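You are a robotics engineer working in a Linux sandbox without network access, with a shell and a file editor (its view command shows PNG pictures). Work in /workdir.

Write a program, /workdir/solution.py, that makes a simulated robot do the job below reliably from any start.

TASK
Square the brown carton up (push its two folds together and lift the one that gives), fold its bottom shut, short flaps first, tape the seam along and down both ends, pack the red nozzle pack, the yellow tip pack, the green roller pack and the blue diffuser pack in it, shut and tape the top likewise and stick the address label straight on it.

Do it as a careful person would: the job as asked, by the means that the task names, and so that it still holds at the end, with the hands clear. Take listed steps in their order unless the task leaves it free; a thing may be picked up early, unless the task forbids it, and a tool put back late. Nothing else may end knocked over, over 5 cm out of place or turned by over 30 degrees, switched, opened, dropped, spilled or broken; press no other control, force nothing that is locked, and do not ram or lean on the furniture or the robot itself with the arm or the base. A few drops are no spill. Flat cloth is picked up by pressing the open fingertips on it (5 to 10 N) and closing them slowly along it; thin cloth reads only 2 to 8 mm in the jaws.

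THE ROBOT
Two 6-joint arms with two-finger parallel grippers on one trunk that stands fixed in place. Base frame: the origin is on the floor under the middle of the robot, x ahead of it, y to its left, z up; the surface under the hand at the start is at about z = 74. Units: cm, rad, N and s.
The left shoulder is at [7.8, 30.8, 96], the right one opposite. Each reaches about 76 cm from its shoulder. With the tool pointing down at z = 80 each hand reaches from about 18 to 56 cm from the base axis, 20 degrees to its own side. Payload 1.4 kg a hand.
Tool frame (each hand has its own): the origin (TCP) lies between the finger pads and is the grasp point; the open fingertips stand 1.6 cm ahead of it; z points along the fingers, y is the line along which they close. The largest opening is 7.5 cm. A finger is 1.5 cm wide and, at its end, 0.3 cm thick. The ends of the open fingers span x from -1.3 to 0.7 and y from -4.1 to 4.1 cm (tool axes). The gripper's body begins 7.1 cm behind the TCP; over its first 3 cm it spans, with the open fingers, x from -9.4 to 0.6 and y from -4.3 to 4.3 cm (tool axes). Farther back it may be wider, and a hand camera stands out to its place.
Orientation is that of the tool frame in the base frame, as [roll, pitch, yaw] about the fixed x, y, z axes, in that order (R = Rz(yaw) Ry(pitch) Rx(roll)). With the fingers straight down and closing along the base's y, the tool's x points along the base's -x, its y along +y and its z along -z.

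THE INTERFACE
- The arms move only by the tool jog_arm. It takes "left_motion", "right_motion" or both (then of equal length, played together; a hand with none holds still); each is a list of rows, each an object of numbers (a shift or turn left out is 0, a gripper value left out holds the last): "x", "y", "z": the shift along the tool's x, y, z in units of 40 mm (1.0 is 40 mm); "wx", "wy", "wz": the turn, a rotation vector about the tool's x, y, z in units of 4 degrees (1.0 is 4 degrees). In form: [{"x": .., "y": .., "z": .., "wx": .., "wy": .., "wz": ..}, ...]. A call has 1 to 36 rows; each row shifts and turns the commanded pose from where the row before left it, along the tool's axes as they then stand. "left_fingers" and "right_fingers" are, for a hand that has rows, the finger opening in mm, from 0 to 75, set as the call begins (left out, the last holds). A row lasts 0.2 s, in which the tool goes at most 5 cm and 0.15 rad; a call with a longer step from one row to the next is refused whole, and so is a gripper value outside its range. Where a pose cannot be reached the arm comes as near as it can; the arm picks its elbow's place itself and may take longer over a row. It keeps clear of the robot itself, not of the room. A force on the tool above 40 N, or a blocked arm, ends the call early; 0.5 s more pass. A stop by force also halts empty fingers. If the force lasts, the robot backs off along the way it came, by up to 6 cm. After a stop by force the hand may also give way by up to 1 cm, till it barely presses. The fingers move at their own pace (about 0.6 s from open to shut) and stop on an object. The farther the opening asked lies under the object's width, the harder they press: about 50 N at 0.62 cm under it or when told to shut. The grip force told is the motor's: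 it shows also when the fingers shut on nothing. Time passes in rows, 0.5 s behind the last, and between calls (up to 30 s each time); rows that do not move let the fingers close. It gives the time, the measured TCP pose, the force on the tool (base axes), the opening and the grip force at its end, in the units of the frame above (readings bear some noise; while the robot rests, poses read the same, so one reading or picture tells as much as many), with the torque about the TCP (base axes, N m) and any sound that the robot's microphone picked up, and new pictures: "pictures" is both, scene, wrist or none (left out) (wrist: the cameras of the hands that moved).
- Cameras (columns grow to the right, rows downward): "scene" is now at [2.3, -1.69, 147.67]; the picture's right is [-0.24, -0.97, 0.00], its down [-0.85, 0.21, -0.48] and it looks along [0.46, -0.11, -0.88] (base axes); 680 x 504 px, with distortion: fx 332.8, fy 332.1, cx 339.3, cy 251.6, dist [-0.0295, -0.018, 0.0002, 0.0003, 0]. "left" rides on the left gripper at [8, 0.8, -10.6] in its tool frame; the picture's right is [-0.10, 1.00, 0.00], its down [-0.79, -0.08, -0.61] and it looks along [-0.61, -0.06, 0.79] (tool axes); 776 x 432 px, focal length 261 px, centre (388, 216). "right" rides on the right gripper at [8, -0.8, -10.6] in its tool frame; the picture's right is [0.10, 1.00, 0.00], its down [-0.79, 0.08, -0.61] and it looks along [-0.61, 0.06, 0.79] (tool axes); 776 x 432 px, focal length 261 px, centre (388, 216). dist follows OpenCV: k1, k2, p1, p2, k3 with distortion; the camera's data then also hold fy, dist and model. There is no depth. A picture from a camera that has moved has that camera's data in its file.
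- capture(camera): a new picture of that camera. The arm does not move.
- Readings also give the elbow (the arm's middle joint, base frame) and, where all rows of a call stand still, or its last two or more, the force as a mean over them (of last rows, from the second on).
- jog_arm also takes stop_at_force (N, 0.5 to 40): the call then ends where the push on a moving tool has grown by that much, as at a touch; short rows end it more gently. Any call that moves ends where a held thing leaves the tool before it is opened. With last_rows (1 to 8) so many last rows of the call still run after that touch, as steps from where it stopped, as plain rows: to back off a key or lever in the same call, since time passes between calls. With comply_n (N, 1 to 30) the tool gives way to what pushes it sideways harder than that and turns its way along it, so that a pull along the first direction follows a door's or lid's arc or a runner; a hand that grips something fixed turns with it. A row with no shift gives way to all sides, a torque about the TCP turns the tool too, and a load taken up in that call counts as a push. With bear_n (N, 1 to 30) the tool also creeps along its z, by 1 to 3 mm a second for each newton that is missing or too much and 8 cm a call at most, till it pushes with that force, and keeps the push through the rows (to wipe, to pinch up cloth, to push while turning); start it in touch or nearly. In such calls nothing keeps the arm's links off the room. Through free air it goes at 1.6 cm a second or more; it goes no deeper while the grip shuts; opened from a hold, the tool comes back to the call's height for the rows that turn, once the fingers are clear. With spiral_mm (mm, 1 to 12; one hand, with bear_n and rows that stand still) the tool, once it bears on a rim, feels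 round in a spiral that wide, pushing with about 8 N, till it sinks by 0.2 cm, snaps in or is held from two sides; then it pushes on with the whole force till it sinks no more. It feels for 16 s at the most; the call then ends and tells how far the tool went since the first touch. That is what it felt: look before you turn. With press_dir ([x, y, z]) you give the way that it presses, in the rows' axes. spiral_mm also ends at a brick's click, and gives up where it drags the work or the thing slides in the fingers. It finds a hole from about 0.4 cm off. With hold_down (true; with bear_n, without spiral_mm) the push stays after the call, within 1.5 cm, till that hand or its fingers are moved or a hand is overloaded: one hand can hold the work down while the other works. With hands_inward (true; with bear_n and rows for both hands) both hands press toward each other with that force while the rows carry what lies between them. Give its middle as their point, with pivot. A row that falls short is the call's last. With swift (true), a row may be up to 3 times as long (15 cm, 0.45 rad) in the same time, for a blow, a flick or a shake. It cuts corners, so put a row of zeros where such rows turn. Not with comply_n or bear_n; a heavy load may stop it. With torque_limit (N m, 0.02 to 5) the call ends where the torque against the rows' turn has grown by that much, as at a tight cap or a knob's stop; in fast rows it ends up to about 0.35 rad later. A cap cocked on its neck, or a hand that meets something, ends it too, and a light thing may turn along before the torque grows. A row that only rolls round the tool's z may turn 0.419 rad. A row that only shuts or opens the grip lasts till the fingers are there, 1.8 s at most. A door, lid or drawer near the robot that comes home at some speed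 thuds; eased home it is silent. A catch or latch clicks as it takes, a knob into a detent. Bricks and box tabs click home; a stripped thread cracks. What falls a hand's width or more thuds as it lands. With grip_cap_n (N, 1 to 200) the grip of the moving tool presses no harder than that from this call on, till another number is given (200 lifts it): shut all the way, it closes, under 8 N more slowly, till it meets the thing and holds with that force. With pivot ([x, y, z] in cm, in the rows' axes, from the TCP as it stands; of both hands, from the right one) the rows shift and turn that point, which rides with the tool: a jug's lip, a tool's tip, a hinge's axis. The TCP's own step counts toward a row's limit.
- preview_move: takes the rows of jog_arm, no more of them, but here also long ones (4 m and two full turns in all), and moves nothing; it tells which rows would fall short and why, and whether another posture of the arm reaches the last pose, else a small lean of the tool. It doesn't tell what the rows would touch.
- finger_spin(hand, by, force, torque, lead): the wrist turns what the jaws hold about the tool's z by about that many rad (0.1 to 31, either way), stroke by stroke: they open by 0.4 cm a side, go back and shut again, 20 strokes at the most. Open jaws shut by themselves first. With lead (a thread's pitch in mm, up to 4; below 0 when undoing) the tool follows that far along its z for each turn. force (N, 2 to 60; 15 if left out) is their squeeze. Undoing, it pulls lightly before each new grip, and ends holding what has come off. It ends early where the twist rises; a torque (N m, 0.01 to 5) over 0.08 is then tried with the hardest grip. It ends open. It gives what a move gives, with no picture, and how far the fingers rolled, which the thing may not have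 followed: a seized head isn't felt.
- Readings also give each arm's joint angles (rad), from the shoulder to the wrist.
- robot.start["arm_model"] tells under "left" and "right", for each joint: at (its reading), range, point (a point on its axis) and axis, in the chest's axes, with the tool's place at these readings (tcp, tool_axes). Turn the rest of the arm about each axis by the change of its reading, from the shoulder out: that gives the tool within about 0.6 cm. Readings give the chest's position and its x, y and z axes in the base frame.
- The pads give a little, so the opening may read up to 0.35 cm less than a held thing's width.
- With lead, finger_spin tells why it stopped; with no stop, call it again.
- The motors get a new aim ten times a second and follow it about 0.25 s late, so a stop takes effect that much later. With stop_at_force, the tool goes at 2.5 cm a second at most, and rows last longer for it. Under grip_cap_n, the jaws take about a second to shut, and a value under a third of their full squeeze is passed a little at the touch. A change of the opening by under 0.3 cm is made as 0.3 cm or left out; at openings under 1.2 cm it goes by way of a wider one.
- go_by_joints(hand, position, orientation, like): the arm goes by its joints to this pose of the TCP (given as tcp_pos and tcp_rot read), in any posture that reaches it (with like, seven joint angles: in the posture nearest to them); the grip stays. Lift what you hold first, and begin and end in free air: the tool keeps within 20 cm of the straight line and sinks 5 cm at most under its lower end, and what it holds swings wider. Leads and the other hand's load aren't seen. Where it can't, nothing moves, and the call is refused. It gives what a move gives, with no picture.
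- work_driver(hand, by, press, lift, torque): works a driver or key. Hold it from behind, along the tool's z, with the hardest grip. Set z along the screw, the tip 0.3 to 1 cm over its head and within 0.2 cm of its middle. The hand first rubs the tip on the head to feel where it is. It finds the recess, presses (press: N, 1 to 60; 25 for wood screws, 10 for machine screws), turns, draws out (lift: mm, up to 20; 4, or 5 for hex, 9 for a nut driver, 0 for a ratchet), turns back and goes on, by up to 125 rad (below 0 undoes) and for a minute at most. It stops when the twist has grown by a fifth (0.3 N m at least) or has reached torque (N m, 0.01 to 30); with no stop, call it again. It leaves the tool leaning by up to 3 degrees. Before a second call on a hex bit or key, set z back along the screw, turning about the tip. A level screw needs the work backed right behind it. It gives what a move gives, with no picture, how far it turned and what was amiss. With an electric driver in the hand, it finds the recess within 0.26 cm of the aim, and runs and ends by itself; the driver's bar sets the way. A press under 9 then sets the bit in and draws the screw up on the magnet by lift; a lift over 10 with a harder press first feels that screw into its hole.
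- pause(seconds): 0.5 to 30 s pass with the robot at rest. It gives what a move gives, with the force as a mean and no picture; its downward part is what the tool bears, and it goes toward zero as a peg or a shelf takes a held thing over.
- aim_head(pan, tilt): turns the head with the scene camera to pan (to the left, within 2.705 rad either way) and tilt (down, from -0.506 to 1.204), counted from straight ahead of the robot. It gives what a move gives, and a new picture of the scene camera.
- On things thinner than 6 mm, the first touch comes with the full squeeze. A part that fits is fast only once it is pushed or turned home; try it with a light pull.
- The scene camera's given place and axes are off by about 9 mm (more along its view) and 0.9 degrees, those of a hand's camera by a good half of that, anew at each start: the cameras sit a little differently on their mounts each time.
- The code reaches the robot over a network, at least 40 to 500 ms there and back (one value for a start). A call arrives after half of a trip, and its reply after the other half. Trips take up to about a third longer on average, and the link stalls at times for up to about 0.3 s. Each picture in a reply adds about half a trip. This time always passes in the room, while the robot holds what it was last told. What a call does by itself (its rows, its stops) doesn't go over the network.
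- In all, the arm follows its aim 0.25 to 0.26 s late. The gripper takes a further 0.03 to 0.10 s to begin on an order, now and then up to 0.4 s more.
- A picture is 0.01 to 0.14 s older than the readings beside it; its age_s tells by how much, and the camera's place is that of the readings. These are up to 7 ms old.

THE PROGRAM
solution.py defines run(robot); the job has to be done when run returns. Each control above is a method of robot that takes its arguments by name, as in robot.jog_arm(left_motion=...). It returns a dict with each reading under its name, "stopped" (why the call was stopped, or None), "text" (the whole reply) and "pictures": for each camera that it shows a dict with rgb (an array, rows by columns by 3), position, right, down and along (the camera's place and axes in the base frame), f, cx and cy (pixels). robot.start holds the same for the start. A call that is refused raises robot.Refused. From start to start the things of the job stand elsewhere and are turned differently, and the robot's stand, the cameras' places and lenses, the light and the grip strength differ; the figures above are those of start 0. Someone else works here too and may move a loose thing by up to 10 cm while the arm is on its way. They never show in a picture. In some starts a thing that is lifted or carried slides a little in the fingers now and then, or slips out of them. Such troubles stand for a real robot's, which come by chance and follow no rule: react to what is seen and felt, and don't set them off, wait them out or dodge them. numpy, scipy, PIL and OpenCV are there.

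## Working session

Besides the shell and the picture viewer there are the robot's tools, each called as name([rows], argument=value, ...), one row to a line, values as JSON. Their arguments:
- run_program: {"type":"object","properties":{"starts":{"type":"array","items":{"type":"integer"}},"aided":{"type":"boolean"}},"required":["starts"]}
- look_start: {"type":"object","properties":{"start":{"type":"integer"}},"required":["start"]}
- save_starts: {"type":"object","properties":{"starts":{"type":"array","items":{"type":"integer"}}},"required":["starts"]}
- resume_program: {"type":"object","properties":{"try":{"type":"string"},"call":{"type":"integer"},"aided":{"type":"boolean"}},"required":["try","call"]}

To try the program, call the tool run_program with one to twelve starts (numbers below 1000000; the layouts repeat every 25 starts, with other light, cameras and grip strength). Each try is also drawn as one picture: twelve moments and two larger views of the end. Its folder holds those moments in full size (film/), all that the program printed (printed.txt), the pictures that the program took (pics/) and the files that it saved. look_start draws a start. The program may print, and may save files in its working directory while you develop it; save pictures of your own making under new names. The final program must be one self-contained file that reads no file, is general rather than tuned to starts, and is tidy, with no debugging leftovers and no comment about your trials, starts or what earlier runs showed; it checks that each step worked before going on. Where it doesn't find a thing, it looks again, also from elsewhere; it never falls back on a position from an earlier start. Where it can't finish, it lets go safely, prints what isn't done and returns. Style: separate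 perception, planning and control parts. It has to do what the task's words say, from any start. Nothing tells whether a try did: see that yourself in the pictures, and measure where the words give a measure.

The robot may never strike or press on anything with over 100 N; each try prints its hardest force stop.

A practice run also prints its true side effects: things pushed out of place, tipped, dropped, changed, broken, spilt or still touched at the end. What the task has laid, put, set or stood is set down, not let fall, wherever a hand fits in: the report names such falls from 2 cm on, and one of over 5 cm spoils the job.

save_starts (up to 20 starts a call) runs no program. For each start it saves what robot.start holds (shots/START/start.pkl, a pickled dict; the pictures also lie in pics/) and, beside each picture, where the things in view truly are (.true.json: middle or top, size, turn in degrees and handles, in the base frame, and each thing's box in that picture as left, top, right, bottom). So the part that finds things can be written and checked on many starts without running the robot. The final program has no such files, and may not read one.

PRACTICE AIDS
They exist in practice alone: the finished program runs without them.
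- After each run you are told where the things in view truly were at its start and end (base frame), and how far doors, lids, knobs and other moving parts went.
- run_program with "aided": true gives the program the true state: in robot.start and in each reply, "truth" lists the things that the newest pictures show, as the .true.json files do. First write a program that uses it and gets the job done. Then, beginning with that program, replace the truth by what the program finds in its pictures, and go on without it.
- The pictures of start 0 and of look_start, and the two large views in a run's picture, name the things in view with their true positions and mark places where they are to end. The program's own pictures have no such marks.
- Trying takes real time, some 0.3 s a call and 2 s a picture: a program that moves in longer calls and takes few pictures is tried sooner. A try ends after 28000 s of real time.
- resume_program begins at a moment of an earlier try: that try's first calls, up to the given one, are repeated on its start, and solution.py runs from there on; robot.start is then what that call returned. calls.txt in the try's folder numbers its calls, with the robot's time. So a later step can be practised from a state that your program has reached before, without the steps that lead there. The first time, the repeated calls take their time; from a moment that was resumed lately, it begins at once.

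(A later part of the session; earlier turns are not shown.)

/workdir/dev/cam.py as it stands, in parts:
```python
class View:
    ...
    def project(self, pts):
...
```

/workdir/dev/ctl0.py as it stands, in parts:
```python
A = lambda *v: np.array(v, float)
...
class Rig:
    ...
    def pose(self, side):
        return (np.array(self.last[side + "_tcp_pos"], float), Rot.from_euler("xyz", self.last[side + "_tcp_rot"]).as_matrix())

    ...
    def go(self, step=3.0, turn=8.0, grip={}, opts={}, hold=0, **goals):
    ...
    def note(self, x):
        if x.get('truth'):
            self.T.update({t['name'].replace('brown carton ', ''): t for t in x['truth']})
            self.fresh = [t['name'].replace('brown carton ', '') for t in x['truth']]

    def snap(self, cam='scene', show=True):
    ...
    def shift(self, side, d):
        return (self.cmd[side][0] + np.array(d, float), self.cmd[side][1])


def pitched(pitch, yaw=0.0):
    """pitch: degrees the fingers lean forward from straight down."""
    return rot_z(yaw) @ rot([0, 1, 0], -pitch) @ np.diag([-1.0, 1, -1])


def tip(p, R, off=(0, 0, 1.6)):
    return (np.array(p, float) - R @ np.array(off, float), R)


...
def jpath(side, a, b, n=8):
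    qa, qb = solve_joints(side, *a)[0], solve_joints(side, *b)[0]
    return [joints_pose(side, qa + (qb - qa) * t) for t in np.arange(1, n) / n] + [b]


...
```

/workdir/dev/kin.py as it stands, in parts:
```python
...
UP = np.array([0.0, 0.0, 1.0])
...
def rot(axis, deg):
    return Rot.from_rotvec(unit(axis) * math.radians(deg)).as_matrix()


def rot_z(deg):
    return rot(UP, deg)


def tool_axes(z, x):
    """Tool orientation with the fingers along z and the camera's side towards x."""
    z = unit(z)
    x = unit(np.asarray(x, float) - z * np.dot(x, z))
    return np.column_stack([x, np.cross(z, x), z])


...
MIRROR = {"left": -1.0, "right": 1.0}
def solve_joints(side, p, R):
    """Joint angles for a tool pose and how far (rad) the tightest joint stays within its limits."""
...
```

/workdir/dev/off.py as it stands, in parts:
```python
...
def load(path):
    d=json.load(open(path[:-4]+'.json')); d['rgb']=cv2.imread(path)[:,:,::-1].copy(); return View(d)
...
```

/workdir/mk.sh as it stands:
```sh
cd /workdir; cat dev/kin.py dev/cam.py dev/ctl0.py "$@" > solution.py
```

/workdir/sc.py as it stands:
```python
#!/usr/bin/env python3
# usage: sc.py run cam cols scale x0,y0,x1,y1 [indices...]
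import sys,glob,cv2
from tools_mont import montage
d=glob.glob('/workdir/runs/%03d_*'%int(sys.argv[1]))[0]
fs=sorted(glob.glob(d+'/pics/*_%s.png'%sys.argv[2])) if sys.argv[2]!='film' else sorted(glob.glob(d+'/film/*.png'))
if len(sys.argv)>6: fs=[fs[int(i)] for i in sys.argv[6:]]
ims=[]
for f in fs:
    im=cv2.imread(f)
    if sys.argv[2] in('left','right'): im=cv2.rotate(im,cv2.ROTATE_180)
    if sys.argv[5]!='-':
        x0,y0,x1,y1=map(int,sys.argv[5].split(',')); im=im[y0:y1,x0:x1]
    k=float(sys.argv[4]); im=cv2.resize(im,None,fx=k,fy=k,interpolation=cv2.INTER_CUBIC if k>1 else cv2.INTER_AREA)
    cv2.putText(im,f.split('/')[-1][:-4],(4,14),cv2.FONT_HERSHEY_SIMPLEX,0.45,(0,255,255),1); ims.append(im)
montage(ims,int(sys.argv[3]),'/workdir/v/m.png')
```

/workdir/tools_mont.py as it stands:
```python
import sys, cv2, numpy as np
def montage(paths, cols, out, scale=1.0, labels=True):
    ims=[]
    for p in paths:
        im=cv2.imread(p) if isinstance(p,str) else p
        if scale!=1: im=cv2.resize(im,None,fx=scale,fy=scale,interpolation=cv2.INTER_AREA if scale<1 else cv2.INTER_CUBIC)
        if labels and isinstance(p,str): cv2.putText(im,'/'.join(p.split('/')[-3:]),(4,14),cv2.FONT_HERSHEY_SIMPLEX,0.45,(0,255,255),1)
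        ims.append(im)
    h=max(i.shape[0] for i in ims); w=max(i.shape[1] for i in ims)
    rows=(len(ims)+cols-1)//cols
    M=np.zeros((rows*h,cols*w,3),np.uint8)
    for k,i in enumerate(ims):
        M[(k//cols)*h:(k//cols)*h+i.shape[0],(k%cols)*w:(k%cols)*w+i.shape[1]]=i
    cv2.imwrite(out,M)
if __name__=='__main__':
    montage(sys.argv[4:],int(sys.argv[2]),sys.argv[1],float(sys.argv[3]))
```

View /workdir/v/m.png

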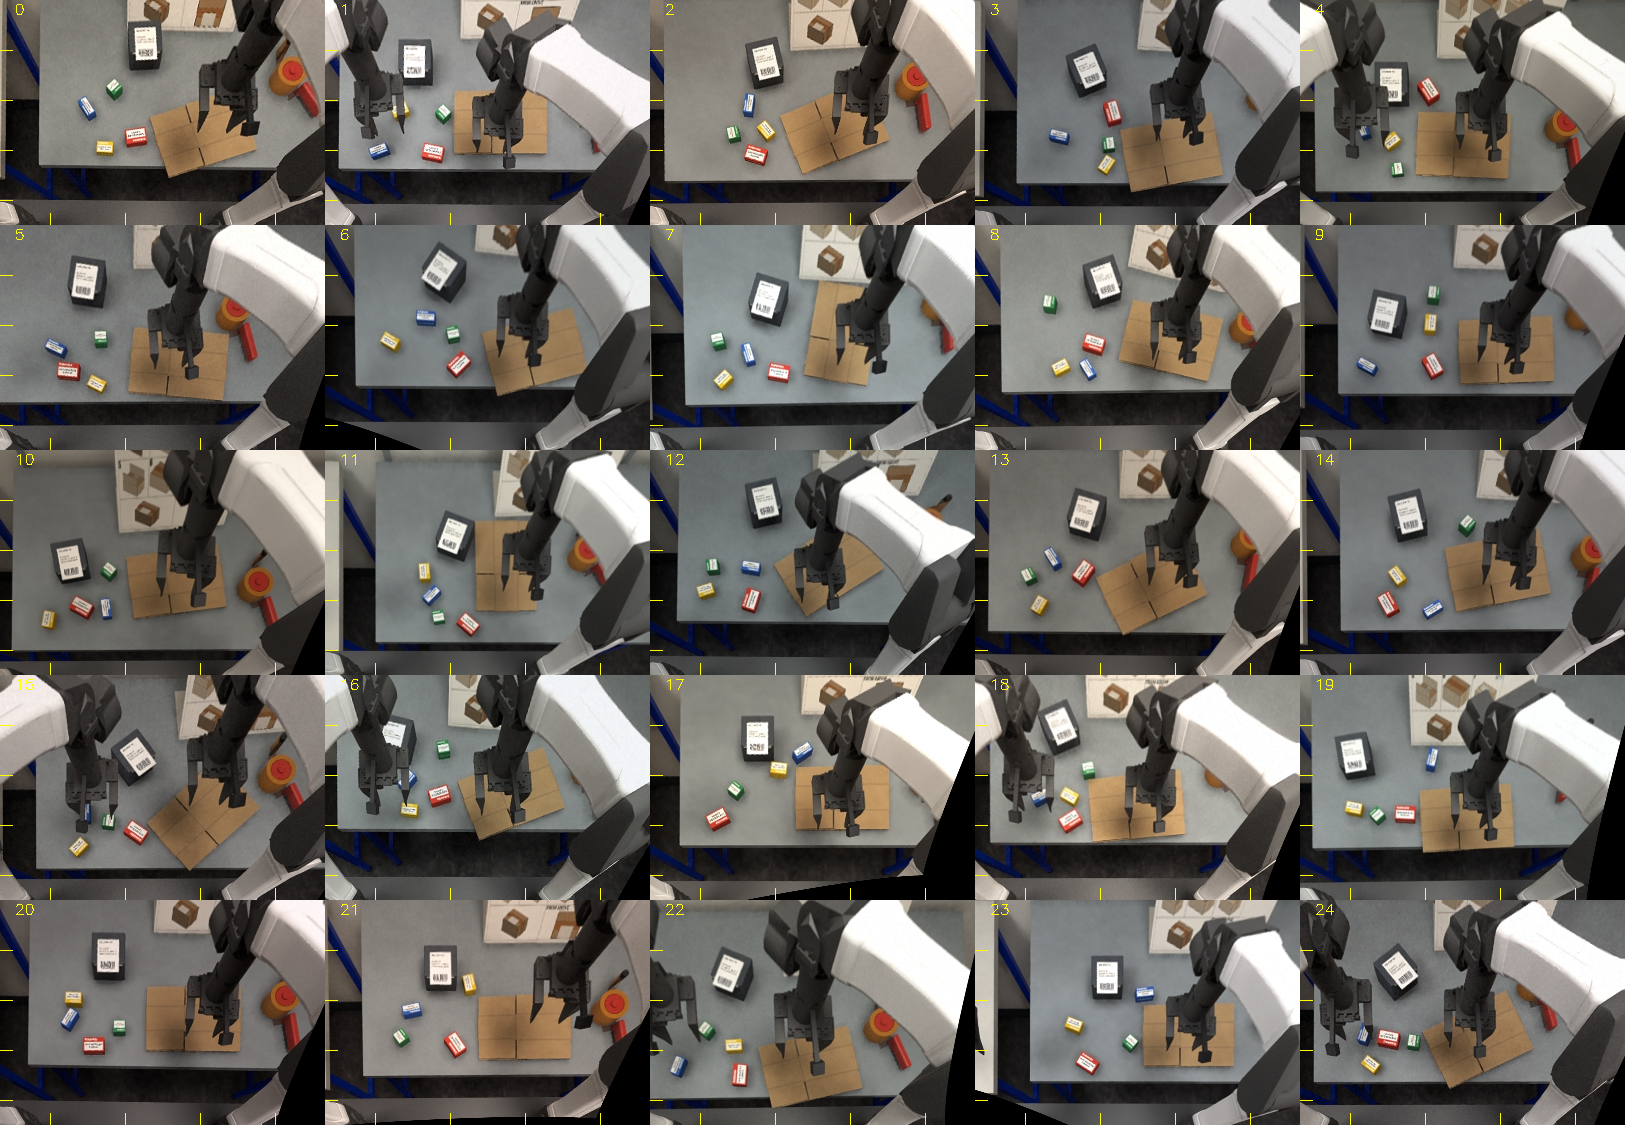

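```bash
cd /workdir; cat > dev/e6.py <<'E'
def run(robot):
    r = Rig(robot); r.quiet=True
    RL=pitched(20,-70)@rot([0,0,1],180) 
    RL=pitched(115,-62)
    pl=(A(36,0,115),RL)
    print(solve_joints('left',*pl))
    r.go(left=jpath('left',r.cmd['left'],pl),grip=dict(left=75))
    for yaw,g in ((0,0),(90,0),(90,75),(0,75)):
        r.go(right=(A(40,-20,92),pitched(0,yaw+25)),grip=dict(right=g)); r.snap('left',False)
        print(r.pose('right')[0],r.last['right_tcp_rot'])
E
./mk.sh dev/e6.py; python3 - <<'E'
exec(open('/workdir/dev/kin.py').read()); exec(open('/workdir/dev/ctl0.py').read())
for p in (100,115,125):
  R=pitched(p,-58); pos=A(36,-2,108); print(solve_joints('left',pos,R), pos+R@A(8,.8,-10.6), R@A(-.61,-.06,.79))
for p in (60,70,80):
  R=pitched(p,-58); pos=A(33,0,100); print(solve_joints('left',pos,R), pos+R@A(8,.8,-10.6), R@A(-.61,-.06,.79))
E
```

```text
(array([ 0.7 , -0.11,  2.52, -1.02,  1.26,  0.06]), np.float64(0.5163446829697504)) [31.88  6.1  98.28] [ 0.31 -0.6   0.74]
(array([ 0.7 ,  0.15,  2.6 , -1.64,  1.29,  0.14]), np.float64(-0.10291116412202261)) [33.38  3.7  96.27] [ 0.19 -0.42  0.89]
(array([ 0.71,  0.37,  2.57, -2.01,  1.32,  0.18]), np.float64(-0.4758251104897355)) [34.51  1.9  95.37] [ 0.11 -0.28  0.95]
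(array([ 0.76, -0.17,  2.22,  0.05,  1.36, -0.13]), np.float64(0.8296591661696953)) [26.69 11.6  98.37] [ 0.47 -0.87  0.13]
(array([ 0.75, -0.22,  2.41, -0.26,  1.32, -0.09]), np.float64(0.642484824822263)) [26.95 11.19 96.11] [ 0.45 -0.84  0.3 ]
(array([ 0.73, -0.21,  2.58, -0.61,  1.29, -0.05]), np.float64(0.47545048903104314)) [27.41 10.45 93.96] [ 0.42 -0.78  0.46]
```

```bash
cd /workdir; cat > dev/e6.py <<'E'
def run(robot):
    r = Rig(robot); r.quiet=True
    pl=(A(31,3,100),pitched(55,-58))
    r.go(left=jpath('left',r.cmd['left'],pl),grip=dict(left=75))
    for yaw,g in ((28,0),(-62,0),(-62,75),(28,75)):
        r.go(right=(A(39,-14,90),pitched(0,yaw)),grip=dict(right=g),hold=3); r.snap('left',False)
        print(r.pose('right')[0],r.last['right_tcp_rot'])
E
./mk.sh dev/e6.py
```

```text
(no output)
```

run_program(starts=[20])

```text
start 20: the program ran to its end; ended at 16 s after 9 calls; force stops 0; side effects: none; picture: runs/015_start20/film.png
truly, at the start (base frame, cm): brown carton middle [51.5, -17.5, 74.2], turned -90.0 degrees; red nozzle pack middle [39.9, 13.5, 75.5], turned -89.0 degrees; brown carton inside top [47.0, -17.5, 81.8], turned -90.0 degrees; yellow tip pack middle [57.7, 21.5, 75.4], turned 88.0 degrees; green roller pack middle [46.9, 3.8, 75.6], turned 91.0 degrees; blue diffuser pack middle [49.9, 22.9, 75.5], turned 149.0 degrees; address label middle [69.0, 8.0, 81.5], turned -90.0 degrees; brown carton front bottom flap middle [42.6, -17.5, 74.2], turned to 0.0 degrees (shut 90.0, open 0.0); brown carton left bottom flap middle [43.0, -14.0, 74.8], turned to 0.0 degrees (shut 90.0, open 0.0); brown carton back bottom flap middle [42.6, -32.5, 75.1], turned to 0.0 degrees (shut 90.0, open 0.0);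 brown carton left wall middle [51.5, -14.0, 74.8], turned to 2.0 degrees (shut 90.0, open 0.0); brown carton back wall middle [51.5, -32.5, 75.1], turned to 178.0 degrees (shut 90.0, open 0.0); brown carton left top flap middle [60.0, -14.0, 74.8], turned to 0.0 degrees (shut 90.0, open 0.0); brown carton front top flap middle [60.4, -17.5, 74.2], turned to 0.0 degrees (shut 90.0, open 0.0); brown carton back top flap middle [60.4, -32.5, 75.1], turned to 0.0 degrees (shut 90.0, open 0.0)
truly, at the end (base frame, cm): red nozzle pack middle [39.9, 13.5, 75.5], turned -89.0 degrees; brown carton inside top [47.0, -17.5, 81.8], turned -90.0 degrees; green roller pack middle [46.9, 3.8, 75.6], turned 91.0 degrees; blue diffuser pack middle [49.9, 22.9, 75.5], turned 149.0 degrees; address label middle [69.0, 8.0, 81.5], turned -90.0 degrees; brown carton left bottom flap middle [43.0, -14.0, 74.8], turned to 0.0 degrees (shut 90.0, open 0.0); brown carton front bottom flap middle [42.6, -17.5, 74.2], turned to 0.0 degrees (shut 90.0, open 0.0); brown carton left wall middle [51.5, -14.0, 74.8], turned to 2.0 degrees (shut 90.0, open 0.0); brown carton back bottom flap middle [42.6, -32.5, 75.1], turned to 0.0 degrees (shut 90.0, open 0.0); brown carton left top flap middle [60.0, -14.0, 74.8], turned to 0.0 degrees (shut 90.0, open 0.0); brown carton back wall middle [51.5, -32.5, 75.1], turned to 178.0 degrees (shut 90.0, open 0.0); brown carton back top flap middle [60.4, -32.5, 75.1], turned to 0.0 degrees (shut 90.0, open 0.0); label feeder middle [71.6, 8.0, 77.7], turned -90.0 degrees
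truly, parts that move: brown carton front bottom flap turns from 90 (shut) to 0 (open) degrees: 0 at the start, 0 to 0 on the way, 0 at the end; brown carton left bottom flap turns from 90 (shut) to 0 (open) degrees: 0 at the start, 0 to 0 on the way, 0 at the end; brown carton back bottom flap turns from 90 (shut) to 0 (open) degrees: 0 at the start, 0 to 0 on the way, 0 at the end; brown carton left wall turns from 90 (shut) to 0 (open) degrees: 2 at the start, 2 to 2 on the way, 2 at the end; brown carton back wall turns from 90 (shut) to 0 (open) degrees: 178 at the start, 178 to 178 on the way, 178 at the end; brown carton left top flap turns from 90 (shut) to 0 (open) degrees: 0 at the start, 0 to 0 on the way, 0 at the end; brown carton front top flap turns from 90 (shut) to 0 (open) degrees: 0 at the start, 0 to 0 on the way, 0 at the end; brown carton back top flap turns from 90 (shut) to 0 (open) degrees: 0 at the start, 0 to 0 on the way, 0 at the end
[ 38.68 -14.14  89.94] [3.142, -0.002, -2.658]
[ 38.91 -13.97  89.92] [-3.138, 0.0, 2.063]
[ 38.98 -13.99  89.97] [3.141, 0.0, 2.06]
[ 39.04 -14.09  90.05] [3.14, 0.0, -2.657]
```

```bash
cd /workdir; cat > /tmp/g.py <<'E'
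exec(open('/workdir/dev/off.py').read())
fs=sorted(glob.glob('/workdir/runs/015*/pics/*_left.png'))[1:]
ims=[]
for f,p in zip(fs,([38.68,-14.14,89.94],[38.91,-13.97,89.92],[38.98,-13.99,89.97],[39.04,-14.09,90.05])):
    v=load(f); k=16
    xs=np.arange(-13,13,1/k); zs=np.arange(30,-4,-1/k); X,Z=np.meshgrid(xs,zs)
    h=rot_z(28)@np.array([1.,0,0]); P=np.array(p)+X[...,None]*h+Z[...,None]*UP
    q=v.project(P).astype(np.float32); im=cv2.remap(v.rgb[:,:,::-1].copy(),q[...,0],q[...,1],cv2.INTER_CUBIC)
    im=(255*(im/255.)**0.55).astype(np.uint8)
    for x in range(-12,13,2):
        for z in range(-2,30,2): cv2.circle(im,(int((x+13)*k),int((30-z)*k)),2 if (x%10==0 and z%10==0) else 1,(0,0,255) if x==0 and z==0 else (0,255,255),-1)
    ims.append(im)
montage(ims,4,'/workdir/v/m.png')
E
python3 /tmp/g.py
```

```text
(no output)
```

View /workdir/v/m.png

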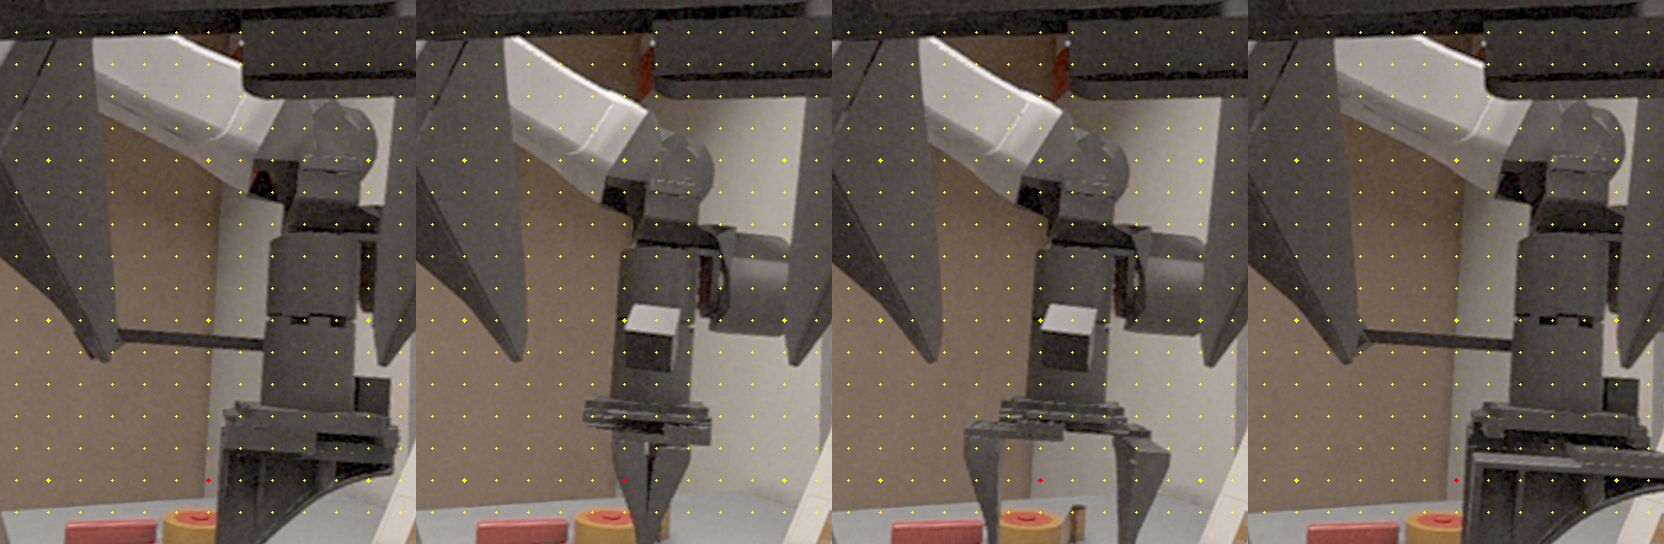

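```bash
cd /workdir; sed -i 's/zs=np.arange(30,-4,-1\/k)/zs=np.arange(12,-10,-1\/k)/; s/range(-2,30,2)/range(-10,12,2)/; s/(30-z)/(12-z)/' /tmp/g.py; python3 /tmp/g.py; cat runs/015*/pics/00[2-4]_left.json | head -c 700
```

```text
{"position": [24.54, 14.93, 99.46], "right": [0.8756, 0.4771, 0.0751], "down": [-0.0857, 0.0006, 0.9963], "along": [0.4754, -0.8788, 0.0415], "f": 261.2, "cx": 388.0, "cy": 216.0, "age_s": 0.09}
```

View /workdir/v/m.png

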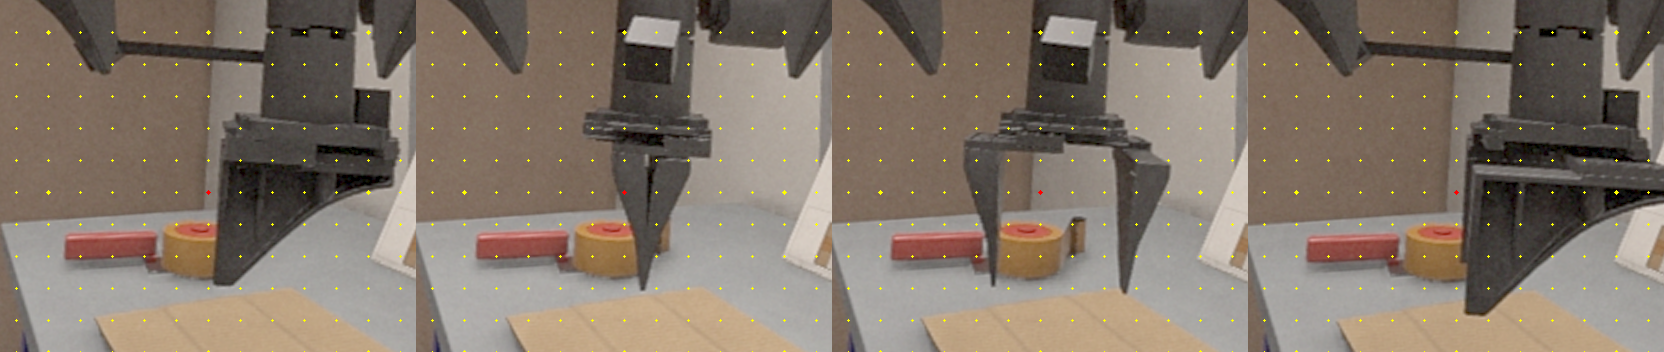

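```bash
cd /workdir; cat >> dev/ctl0.py <<'E'


def flapR(side, el, lam, yaw=0, cam=1):
    m = MIRROR[side]; d = A(math.cos(math.radians(el)), 0, -math.sin(math.radians(el))); s = A(0, m, 0)
    l = math.radians(lam); z = d * math.cos(l) + s * math.sin(l); x = (-s * math.cos(l) + d * math.sin(l)) * cam
    return rot_z(yaw) @ tool_axes(z, x)
E
cat > dev/e7.py <<'E'
def run(robot):
    r = Rig(robot)
    C0=A(41.5,-6.7,74); Rc=rot_z(-4)
    W=lambda x,y,z: C0+Rc@A(x,y,z)
    RL=Rc@rot([1,0,0],-35)@pitched(10,0)
    r.go(left=[r.shift('left',(0,2,6)),(A(30,20,100),flapR('left',70,40))],right=r.shift('right',(-6,-3,6)),grip=dict(left=60,right=60))
    R=flapR('right',52,40,-4); h=8.6
    P=W(-12.55+3.3,-15.6,h)
    r.go(right=jpath('right',r.cmd['right'],(P-8*R[:,2],R)))
    r.go(right=(P,R),step=1.5); r.snap()
    r.go(right=(P+A(0,0,4.5),R),step=1.5)
    r.go(right=(P+A(0,0,4.5),R),grip=dict(right=0),hold=3); r.snap()
    Q=A(44.2,-23,74+25.1-1.3)
    r.go(right=[(P+A(3,0,12),flapR('right',62,40,-3)),(Q+A(0,0,2.5),flapR('right',90,40))],step=1.5,turn=4); r.snap()
    r.go(right=(Q,flapR('right',90,40)),step=0.7); r.snap()
E
./mk.sh dev/e7.py
```

```text
(no output)
```

resume_program(try="006_start4", call=30, aided=true)

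```text
start 4: the program ran to its end; ended at 55 s after 11 calls; force stops 0; side effects: none; picture: runs/016_start4/film.png
truly, at the start (base frame, cm): brown carton middle [41.4, -6.8, 74.2], turned -93.0 degrees; red nozzle pack middle [61.3, -0.6, 75.5], turned 33.0 degrees; brown carton inside top [36.9, -6.6, 81.8], turned -93.0 degrees; yellow tip pack middle [41.9, 13.9, 75.4], turned -52.0 degrees; green roller pack middle [30.9, 11.7, 75.6], turned 7.0 degrees; blue diffuser pack middle [47.0, 24.9, 75.5], turned -159.0 degrees; address label middle [59.0, 13.0, 81.5], turned -90.0 degrees; brown carton back bottom flap middle [31.8, -21.4, 75.1], turned to 0.0 degrees (shut 90.0, open 0.0); brown carton front bottom flap middle [32.5, -6.4, 74.2], turned to 0.0 degrees (shut 90.0, open 0.0); brown carton left bottom flap middle [33.1, -2.9, 74.8], turned to 0.0 degrees (shut 90.0, open 0.0); brown carton back wall middle [40.7, -21.8, 75.1], turned to 178.0 degrees (shut 90.0, open 0.0); brown carton left wall middle [41.6, -3.3, 74.8], turned to 2.0 degrees (shut 90.0, open 0.0); brown carton back top flap middle [49.6, -22.2, 75.1], turned to 0.0 degrees (shut 90.0, open 0.0); brown carton front top flap middle [50.3, -7.2, 74.2], turned to 0.0 degrees (shut 90.0, open 0.0); brown carton left top flap middle [50.0, -3.7, 74.8], turned to 0.0 degrees (shut 90.0, open 0.0); label feeder middle [61.6, 13.0, 77.7], turned -90.0 degrees
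truly, at the end (base frame, cm): brown carton middle [43.1, -6.8, 74.2], turned -96.0 degrees; red nozzle pack middle [61.3, -0.6, 75.5], turned 33.0 degrees; brown carton inside top [38.6, -6.3, 81.8], turned -96.0 degrees; yellow tip pack middle [41.9, 13.9, 75.4], turned -52.0 degrees; green roller pack middle [30.9, 11.7, 75.6], turned 7.0 degrees; blue diffuser pack middle [47.0, 24.9, 75.5], turned -159.0 degrees; address label middle [59.0, 13.0, 81.5], turned -90.0 degrees; brown carton back wall middle [41.5, -20.8, 79.8], turned to 159.7 degrees (shut 90.0, open 0.0); brown carton back top flap middle [50.3, -21.8, 79.8], turned to -0.0 degrees (shut 90.0, open 0.0); brown carton back bottom flap middle [32.7, -19.8, 79.7], turned to 1.3 degrees (shut 90.0, open 0.0); brown carton right bottom flap middle [32.6, -23.9, 76.8], turned to -0.1 degrees (shut 90.0, open 0.0); brown carton left wall middle [43.5, -2.8, 77.2], turned to 20.3 degrees (shut 90.0, open 0.0); brown carton front top flap middle [51.9, -7.8, 74.2], turned to 0.9 degrees (shut 90.0, open 0.0); brown carton left top flap middle [52.0, -3.8, 77.2], turned to 0.0 degrees (shut 90.0, open 0.0); brown carton left bottom flap middle [35.1, -1.9, 77.2], turned to 0.0 degrees (shut 90.0, open 0.0); brown carton front bottom flap middle [34.3, -5.8, 74.2], turned to 0.3 degrees (shut 90.0, open 0.0)
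truly, parts that move: brown carton back bottom flap turns from 90 (shut) to 0 (open) degrees: 0 at the start, 0 to 1.3 on the way, 1.3 at the end; brown carton front bottom flap turns from 90 (shut) to 0 (open) degrees: 0 at the start, 0 to 0.3 on the way, 0.3 at the end; brown carton left bottom flap turns from 90 (shut) to 0 (open) degrees: 0 at the start, 0 to 0 on the way, 0 at the end; brown carton back wall turns from 90 (shut) to 0 (open) degrees: 178 at the start, 91.2 to 178 on the way, 159.7 at the end; brown carton left wall turns from 90 (shut) to 0 (open) degrees: 2 at the start, 2 to 88.8 on the way, 20.3 at the end; brown carton back top flap turns from 90 (shut) to 0 (open) degrees: 0 at the start, 0 to 0 on the way, -0 at the end; brown carton front top flap turns from 90 (shut) to 0 (open) degrees: 0 at the start, 0 to 1.1 on the way, 0.9 at the end; brown carton left top flap turns from 90 (shut) to 0 (open) degrees: 0 at the start, 0 to 0 on the way, 0 at the end
#1 l [ 30.  20. 100.] e [-0.08 -0.45 -0.98] [-0.5 -0.3 -0.8] F [0.5, -0.2, 0.7] g 6.05  
#1 r [ 34.5 -27.   98.7] e [0.13 0.01 0.16] [ 0.1 -0.8 -0.2] F [0.6, 0.2, -0.2] g 5.98  
#2 r [ 27.1 -26.5  87.4] e [ 0.26 -0.02  0.23] [ 0.5 -0.4  0. ] F [1.9, 0.8, 1.0] g 5.98  
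#3 r [ 31.2 -21.6  82.6] e [0.28 0.12 0.31] [ 0.5 -0.8  0.1] F [-0.8, -2.1, 2.0] g 5.98  
   #4 ([43.1, -6.8, 74.2], -96.0, 0) {'babof': 1.3, 'rbof': -0.1, 'baw': 159.7, 'rw': 20.3, 'fbof': 0.3, 'batf': -0.0, 'lbof': 0.0, 'lw': 20.3, 'ftf': 0.9}
#5 r [ 31.2 -21.6  87.1] e [0.06 0.06 0.08] [ 0.6 -0.6  0.1] F [0.0, 0.2, -1.2] g 5.98  
#6 r [ 31.2 -21.6  87.1] e [0.07 0.01 0.16] [ 0.5 -0.4  0.1] F [0.7, 0.0, -0.7] g 0.0  
   #7 ([43.1, -6.8, 74.2], -96.0, 0) {'babof': 1.3, 'rbof': -0.1, 'baw': 159.7, 'rw': 20.3, 'batf': -0.0, 'fbof': 0.3, 'lbof': 0.0, 'lw': 20.3, 'ftf': 0.9}
#8 r [ 44.2 -23.  100.3] e [-0.17  0.12  0.4 ] [ 0.3 -0.6  0.2] F [-5.1, 0.7, -2.3] g 0.0  
   #9 ([43.1, -6.8, 74.2], -96.0, 0) {'baw': 159.7, 'batf': -0.0, 'babof': 1.3, 'rw': 20.3, 'rbof': -0.1, 'lbof': 0.0, 'lw': 20.3, 'ltf': 0.0, 'ftf': 0.9}
#10 r [ 44.2 -23.   97.8] e [0.04 0.04 0.29] [ 0.3 -0.6  0.2] F [2.0, -0.6, 0.0] g 0.0  
   #11 ([43.1, -6.8, 74.2], -96.0, 0) {'baw': 159.7, 'batf': -0.0, 'rw': 20.3, 'babof': 1.3, 'rbof': -0.1, 'lw': 20.3, 'ftf': 0.9, 'ltf': 0.0, 'lbof': 0.0}
```

```bash
cd /workdir; ./sc.py 16 scene 4 1.2 250,100,600,380
```

```text
(no output)
```

View /workdir/v/m.png

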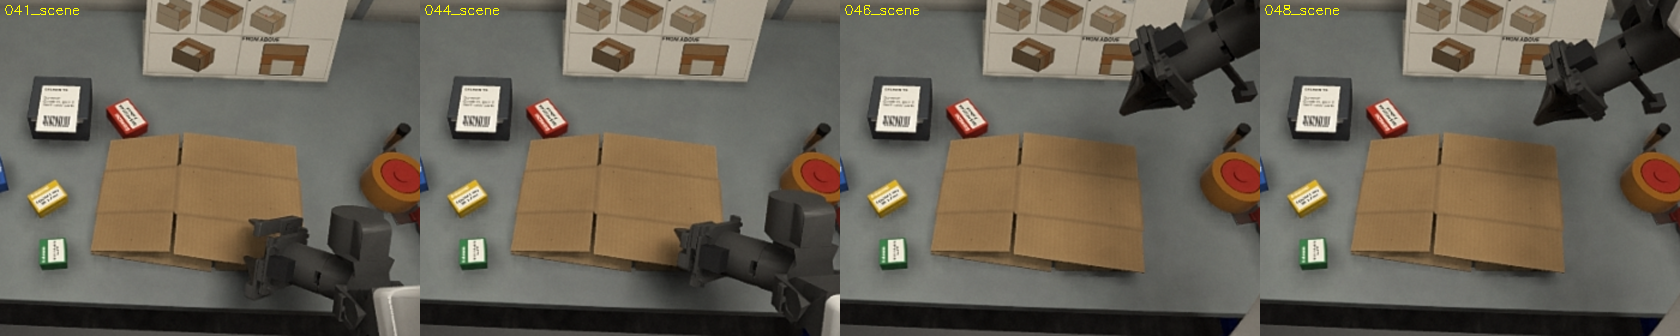

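```bash
cd /workdir; python3 - <<'E'
s=open('dev/e7.py').read()
s=s.replace("""    r.go(right=jpath('right',r.cmd['right'],(P-8*R[:,2],R)))
    r.go(right=(P,R),step=1.5); r.snap()
""","""    r.go(right=jpath('right',r.cmd['right'],(P+A(-3.5,0,6),R)))
    r.go(right=[(P+A(-3.5,0,0),R),(P,R)],step=1.5); r.snap()
""").replace("flapR('right',52,40,-4)","flapR('right',54,40,-4)")
open('dev/e7.py','w').write(s)
E
./mk.sh dev/e7.py
```

```text
(no output)
```

resume_program(try="006_start4", call=30, aided=true)

```text
start 4: the program ran to its end; ended at 54 s after 11 calls; force stops 0; side effects: none; picture: runs/017_start4/film.png
truly, at the start (base frame, cm): brown carton middle [41.4, -6.8, 74.2], turned -93.0 degrees; red nozzle pack middle [61.3, -0.6, 75.5], turned 33.0 degrees; brown carton inside top [36.9, -6.6, 81.8], turned -93.0 degrees; yellow tip pack middle [41.9, 13.9, 75.4], turned -52.0 degrees; green roller pack middle [30.9, 11.7, 75.6], turned 7.0 degrees; blue diffuser pack middle [47.0, 24.9, 75.5], turned -159.0 degrees; address label middle [59.0, 13.0, 81.5], turned -90.0 degrees; brown carton back bottom flap middle [31.8, -21.4, 75.1], turned to 0.0 degrees (shut 90.0, open 0.0); brown carton front bottom flap middle [32.5, -6.4, 74.2], turned to 0.0 degrees (shut 90.0, open 0.0); brown carton left bottom flap middle [33.1, -2.9, 74.8], turned to 0.0 degrees (shut 90.0, open 0.0); brown carton back wall middle [40.7, -21.8, 75.1], turned to 178.0 degrees (shut 90.0, open 0.0); brown carton left wall middle [41.6, -3.3, 74.8], turned to 2.0 degrees (shut 90.0, open 0.0); brown carton back top flap middle [49.6, -22.2, 75.1], turned to 0.0 degrees (shut 90.0, open 0.0); brown carton front top flap middle [50.3, -7.2, 74.2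], turned to 0.0 degrees (shut 90.0, open 0.0); brown carton left top flap middle [50.0, -3.7, 74.8], turned to 0.0 degrees (shut 90.0, open 0.0); label feeder middle [61.6, 13.0, 77.7], turned -90.0 degrees
truly, at the end (base frame, cm): brown carton middle [41.5, -8.3, 74.2], turned -94.0 degrees; red nozzle pack middle [61.3, -0.6, 75.5], turned 33.0 degrees; brown carton inside top [37.0, -7.9, 81.8], turned -94.0 degrees; yellow tip pack middle [41.9, 13.9, 75.4], turned -52.0 degrees; green roller pack middle [30.9, 11.7, 75.6], turned 7.0 degrees; blue diffuser pack middle [47.0, 24.9, 75.5], turned -159.0 degrees; address label middle [59.0, 13.0, 81.5], turned -90.0 degrees; brown carton back wall middle [40.6, -21.0, 82.4], turned to 148.5 degrees (shut 90.0, open 0.0); brown carton back top flap middle [49.4, -21.6, 82.4], turned to -0.0 degrees (shut 90.0, open 0.0); brown carton back bottom flap middle [31.7, -20.4, 82.4], turned to -0.0 degrees (shut 90.0, open 0.0); brown carton right bottom flap middle [31.8, -25.1, 78.1], turned to -0.0 degrees (shut 90.0, open 0.0); brown carton left wall middle [41.8, -3.6, 78.5], turned to 31.5 degrees (shut 90.0, open 0.0); brown carton left top flap middle [50.3, -4.2, 78.5], turned to 0.0 degrees (shut 90.0, open 0.0); brown carton left bottom flap middle [33.4, -2.9, 78.5], turned to 0.0 degrees (shut 90.0, open 0.0); brown carton front bottom flap middle [32.6, -7.6, 74.2], turned to 0.3 degrees (shut 90.0, open 0.0); red tape gun middle [43.9, -53.6, 76.9], turned 10.0 degrees
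truly, parts that move: brown carton back bottom flap turns from 90 (shut) to 0 (open) degrees: 0 at the start, 0 to 0 on the way, -0 at the end; brown carton front bottom flap turns from 90 (shut) to 0 (open) degrees: 0 at the start, 0 to 0.3 on the way, 0.3 at the end; brown carton left bottom flap turns from 90 (shut) to 0 (open) degrees: 0 at the start, 0 to 0 on the way, 0 at the end; brown carton back wall turns from 90 (shut) to 0 (open) degrees: 178 at the start, 91.2 to 178 on the way, 148.5 at the end; brown carton left wall turns from 90 (shut) to 0 (open) degrees: 2 at the start, 2 to 88.8 on the way, 31.5 at the end; brown carton back top flap turns from 90 (shut) to 0 (open) degrees: 0 at the start, 0 to 0 on the way, -0 at the end; brown carton front top flap turns from 90 (shut) to 0 (open) degrees: 0 at the start, 0 to 1.1 on the way, 1 at the end; brown carton left top flap turns from 90 (shut) to 0 (open) degrees: 0 at the start, 0 to 0 on the way, 0 at the end
#1 l [ 30.  20. 100.] e [-0.08 -0.45 -0.98] [-0.5 -0.3 -0.8] F [0.5, -0.2, 0.7] g 6.05  
#1 r [ 34.5 -27.   98.7] e [0.13 0.01 0.16] [ 0.1 -0.8 -0.2] F [0.6, 0.2, -0.2] g 5.98  
#2 r [ 27.7 -21.6  88.6] e [0.2  0.04 0.21] [ 0.5 -0.5  0.1] F [1.7, -0.6, 1.8] g 5.98  
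!! unreachable right 4 8 -0.06 [ 0.14 -0.43  3.12 -0.3   1.01 -1.37]
#3 r [ 31.2 -21.6  82.6] e [-3.16  0.03  2.11] [ 0.6 -0.7  0. ] F [-0.1, -0.7, 1.3] g 5.98  
   #4 ([41.5, -8.3, 74.2], -94.0, 0) {'babof': -0.0, 'rbof': -0.0, 'baw': 148.5, 'rw': 31.5, 'fbof': 0.3, 'lbof': 0.0, 'batf': -0.0, 'lw': 31.5, 'ltf': 0.0}
#5 r [ 31.2 -21.6  87.1] e [-3.37  0.01  1.91] [ 0.6 -0.6  0.2] F [0.0, 0.3, -1.2] g 5.98  
#6 r [ 31.2 -21.6  87.1] e [-3.4   0.03  1.96] [ 0.5 -0.3 -0. ] F [-0.5, -0.2, 0.8] g 0.0  
   #7 ([41.5, -8.3, 74.2], -94.0, 0) {'babof': -0.0, 'rbof': -0.0, 'baw': 148.5, 'rw': 31.5, 'fbof': 0.3, 'lbof': 0.0, 'batf': -0.0, 'lw': 31.5, 'ltf': 0.0}
#8 r [ 44.2 -23.  100.3] e [-3.54  0.01  2.17] [ 0.3 -0.5 -0. ] F [-4.4, 1.0, -3.0] g 0.0  
   #9 ([41.5, -8.3, 74.2], -94.0, 0) {'baw': 148.5, 'batf': -0.0, 'babof': -0.0, 'rw': 31.5, 'rbof': -0.0, 'lbof': 0.0, 'lw': 31.5, 'ltf': 0.0, 'fbof': 0.3}
#10 r [ 44.2 -23.   97.8] e [-3.4   0.05  2.12] [ 0.3 -0.4  0.1] F [2.1, -0.2, 0.4] g 0.0  
   #11 ([41.5, -8.3, 74.2], -94.0, 0) {'baw': 148.5, 'batf': -0.0, 'babof': -0.0, 'rw': 31.5, 'rbof': -0.0, 'lw': 31.5, 'ltf': 0.0, 'lbof': 0.0, 'fbof': 0.3}
```

```bash
cd /workdir; ./sc.py 17 scene 4 1.2 250,100,600,380
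```

```text
(no output)
```

View /workdir/v/m.png

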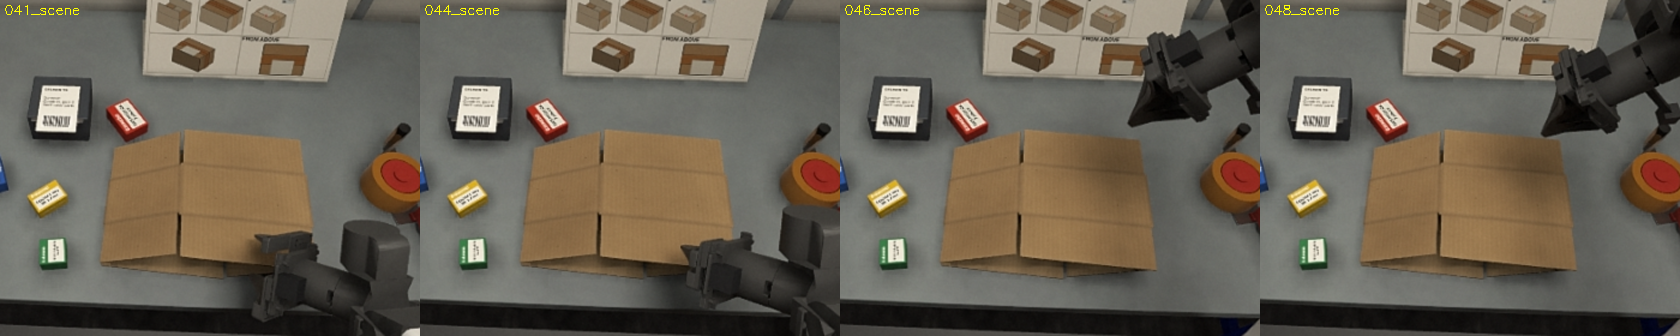

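```bash
cd /workdir; cat > dev/e8.py <<'E'
def run(robot):
    r = Rig(robot)
    r.note(robot.start)
    c = r.T['brown carton']; C0=A(*c['centre']); C0[2]=74; Rc=rot_z(c['yaw']+90)
    W=lambda x,y,z: C0+Rc@A(x,y,z)
    RL=Rc@rot_z(35)@rot([1,0,0],-35)@pitched(0,0); RR=Rc@rot([1,0,0],15)@pitched(15,0)
    r.quiet=True
    r.go(left=tip(W(0,12.8,8),RL), right=tip(W(0,-28,8),RR), grip=dict(left=0,right=0))
    r.go(left=tip(W(0,12.8,2),RL), right=tip(W(0,-28,2),RR), step=1.5)
    r.quiet=False
    r.go(left=tip(W(0,12.8,-0.8),RL), right=tip(W(0,-28,-0.8),RR), step=0.5)
    r.quiet=True
    zl=-0.8+r.pose('left')[0][2]-r.cmd['left'][0][2]+0.15; zr=-0.8+r.pose('right')[0][2]-r.cmd['right'][0][2]+0.15
    r.go(left=tip(W(0,12.8,zl),RL), right=tip(W(0,-28,zr),RR), step=1.5)
    r.go(left=tip(W(0,10.8,zl),RL), right=tip(W(0,-25.3,zr),RR), step=1.0)
    r.quiet=False
    r.go(left=tip(W(0,9.8,zl-1),RL),right=tip(W(0,-24.3,zr),RR),step=1.0)
    for y,z in ((-22.5,2),(-21,3),(-19.5,4),(-18,5),(-16.5,6),(-15,7),(-13,8)):
        r.go(right=tip(W(0,y,z),RR), step=0.7)
        r.snap()
        if r.T['left wall']['now']>10: break
    else: return
    for th in (60,75,90):
        t=math.radians(th)
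        r.go(right=tip(W(0,-11-15*math.cos(t)+1,15*math.sin(t)-1.0),RR), step=1.0)
        r.snap()
    r.go(right=[tip(W(0,-11-15*math.cos(t),15*math.sin(t)-1.0),RR) for t in np.radians([75,60,45,30])]+[tip(W(0,-28,8),RR),tip(W(0,-28,15),RR)],step=1.0)
    r.go(left=[tip(W(0,13,3),RL),tip(W(-3,16,14),RL),(A(30,20,98),flapR('left',70,40))])
    r.snap()
E
./mk.sh dev/e8.py
```

```text
(no output)
```

run_program(starts=[20], aided=true)

```text
start 20: the program ran to its end; ended at 20 s after 20 calls; force stops 0; side effects: pk carton left is still touched; pk carton right is still touched; picture: runs/018_start20/film.png
truly, at the start (base frame, cm): brown carton middle [51.5, -17.5, 74.2], turned -90.0 degrees; red nozzle pack middle [39.9, 13.5, 75.5], turned -89.0 degrees; brown carton inside top [47.0, -17.5, 81.8], turned -90.0 degrees; yellow tip pack middle [57.7, 21.5, 75.4], turned 88.0 degrees; green roller pack middle [46.9, 3.8, 75.6], turned 91.0 degrees; blue diffuser pack middle [49.9, 22.9, 75.5], turned 149.0 degrees; address label middle [69.0, 8.0, 81.5], turned -90.0 degrees; brown carton front bottom flap middle [42.6, -17.5, 74.2], turned to 0.0 degrees (shut 90.0, open 0.0); brown carton left bottom flap middle [43.0, -14.0, 74.8], turned to 0.0 degrees (shut 90.0, open 0.0); brown carton back bottom flap middle [42.6, -32.5, 75.1], turned to 0.0 degrees (shut 90.0, open 0.0); brown carton left wall middle [51.5, -14.0, 74.8], turned to 2.0 degrees (shut 90.0, open 0.0); brown carton back wall middle [51.5, -32.5, 75.1], turned to 178.0 degrees (shut 90.0, open 0.0); brown carton left top flap middle [60.0, -14.0, 74.8], turned to 0.0 degrees (shut 90.0, open 0.0); brown carton front top flap middle [60.4, -17.5, 74.2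], turned to 0.0 degrees (shut 90.0, open 0.0); brown carton back top flap middle [60.4, -32.5, 75.1], turned to 0.0 degrees (shut 90.0, open 0.0)
truly, at the end (base frame, cm): brown carton middle [53.5, -14.2, 76.6], turned -90.0 degrees; red nozzle pack middle [39.9, 13.5, 75.5], turned -89.0 degrees; brown carton inside top [49.1, -12.5, 84.1], turned -90.0 degrees; yellow tip pack middle [57.7, 21.5, 75.4], turned 88.0 degrees; green roller pack middle [46.9, 3.8, 75.6], turned 91.0 degrees; blue diffuser pack middle [49.9, 22.9, 75.5], turned 149.0 degrees; address label middle [69.0, 8.0, 81.5], turned -90.0 degrees; brown carton left wall middle [53.5, -10.6, 76.5], turned to 2.0 degrees (shut 90.0, open 0.0); brown carton right wall middle [53.6, -32.2, 81.0], turned to 2.0 degrees (shut 90.0, open 0.0); brown carton left bottom flap middle [45.0, -10.7, 76.5], turned to 0.0 degrees (shut 90.0, open 0.0); brown carton left top flap middle [62.0, -10.6, 76.5], turned to 0.0 degrees (shut 90.0, open 0.0); brown carton right bottom flap middle [45.1, -32.2, 81.0], turned to -0.0 degrees (shut 90.0, open 0.0); brown carton back wall middle [53.6, -28.6, 80.9], turned to 178.0 degrees (shut 90.0, open 0.0); brown carton front bottom flap middle [44.7, -14.2, 76.6], turned to 0.0 degrees (shut 90.0, open 0.0); brown carton front top flap middle [62.4, -14.2, 76.6], turned to 0.0 degrees (shut 90.0, open 0.0); brown carton back bottom flap middle [44.7, -28.6, 80.9], turned to 0.0 degrees (shut 90.0, open 0.0)
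truly, parts that move: brown carton front bottom flap turns from 90 (shut) to 0 (open) degrees: 0 at the start, 0 to 0 on the way, 0 at the end; brown carton left bottom flap turns from 90 (shut) to 0 (open) degrees: 0 at the start, 0 to 0 on the way, 0 at the end; brown carton back bottom flap turns from 90 (shut) to 0 (open) degrees: 0 at the start, 0 to 0 on the way, 0 at the end; brown carton left wall turns from 90 (shut) to 0 (open) degrees: 2 at the start, 2 to 2 on the way, 2 at the end; brown carton back wall turns from 90 (shut) to 0 (open) degrees: 178 at the start, 178 to 178 on the way, 178 at the end; brown carton left top flap turns from 90 (shut) to 0 (open) degrees: 0 at the start, 0 to 0 on the way, 0 at the end; brown carton front top flap turns from 90 (shut) to 0 (open) degrees: 0 at the start, 0 to 0 on the way, 0 at the end; brown carton back top flap turns from 90 (shut) to 0 (open) degrees: 0 at the start, 0 to 0 on the way, 0 at the end
#3 l [51.  -3.9 74.5] e [ 0.05 -0.03  0.33] [-0.2  0.   0.1] F [-1.6, 1.0, 1.0] g 0.0  
#3 r [ 51.1 -45.9  74.7] e [ 0.11 -0.05  1.08] [-0.3 -0.4  0.2] F [4.4, -3.0, 3.4] g 0.0  
#6 l [51.  -6.9 74. ] e [0.52 0.36 0.9 ] [-0.6 -0.7  0.3] F [-2.4, 2.3, 1.5] g 0.0  
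#6 r [ 51.1 -42.2  75.9] e [ 0.02 -1.   -0.11] [-1.5 -0.4 -0.3] F [1.4, -3.0, 1.1] g 0.0  
#7 r [ 51.1 -40.4  77.5] e [ 0.07 -2.47 -0.42] [-4.2 -0.7 -0.8] F [0.3, -3.5, -2.7] g 0.0  
   #8 ([51.7, -16.4, 74.5], -90.0, 2) {'lw': 2.0, 'lbof': 0.0, 'ltf': 0.0, 'baw': 178.0, 'fbof': 0.0, 'ftf': 0.0, 'babof': 0.0, 'batf': 0.0}
#9 r [ 51.1 -38.9  78.5] e [ 0.3  -3.69 -0.36] [-6.3 -1.3 -1.4] F [0.7, -6.6, -1.4] g 0.0  
   #10 ([51.8, -16.3, 74.8], -90.0, 3) {'lw': 2.0, 'lbof': 0.0, 'ltf': 0.0, 'baw': 178.0, 'fbof': 0.0, 'ftf': 0.0, 'babof': 0.0, 'batf': 0.0}
#11 r [ 51.1 -37.4  79.5] e [ 0.69 -4.83 -0.13] [-8.3 -2.2 -2. ] F [3.1, -8.1, -0.2] g 0.0  
   #12 ([52.0, -16.2, 75.2], -89.0, 5) {'lw': 2.0, 'lbof': 0.0, 'ltf': 0.0, 'baw': 178.0, 'fbof': 0.0, 'ftf': 0.0, 'babof': 0.0, 'batf': 0.0}
#13 r [ 51.1 -35.9  80.5] e [ 1.03 -5.87  0.03] [-10.3  -3.   -2.8] F [2.8, -10.0, -0.3] g 0.0  
   #14 ([52.2, -16.0, 75.5], -89.0, 7) {'lw': 2.0, 'lbof': 0.0, 'ltf': 0.0, 'baw': 178.0, 'fbof': 0.0, 'ftf': 0.0, 'babof': 0.0, 'batf': 0.0}
#15 r [ 51.1 -34.4  81.5] e [ 1.31 -6.52  0.16] [-11.6  -3.8  -3.3] F [2.3, -10.8, -0.1] g 0.0  
   #16 ([52.7, -15.3, 75.9], -89.0, 9) {'lw': 2.0, 'lbof': 0.0, 'ltf': 0.0, 'baw': 178.0, 'fbof': 0.0, 'ftf': 0.0, 'babof': 0.0, 'batf': 0.0}
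#17 r [ 51.1 -32.9  82.5] e [ 1.53 -7.52  0.47] [-13.3  -4.4  -4. ] F [0.0, -13.0, 1.3] g 0.0  
   #18 ([52.8, -15.2, 76.3], -89.0, 11) {'lw': 2.0, 'lbof': 0.0, 'ltf': 0.0, 'baw': 178.0, 'fbof': 0.0, 'ftf': 0.0, 'babof': 0.0, 'batf': 0.0}
#19 r [ 51.1 -30.9  83.5] e [ 1.88 -8.24  0.65] [-14.6  -5.1  -4.6] F [1.5, -14.2, 1.4] g 0.0  
   #20 ([53.5, -14.2, 76.6], -90.0, 13) {'lw': 2.0, 'lbof': 0.0, 'ltf': 0.0, 'baw': 178.0, 'fbof': 0.0, 'ftf': 0.0, 'babof': 0.0, 'batf': 0.0}
```

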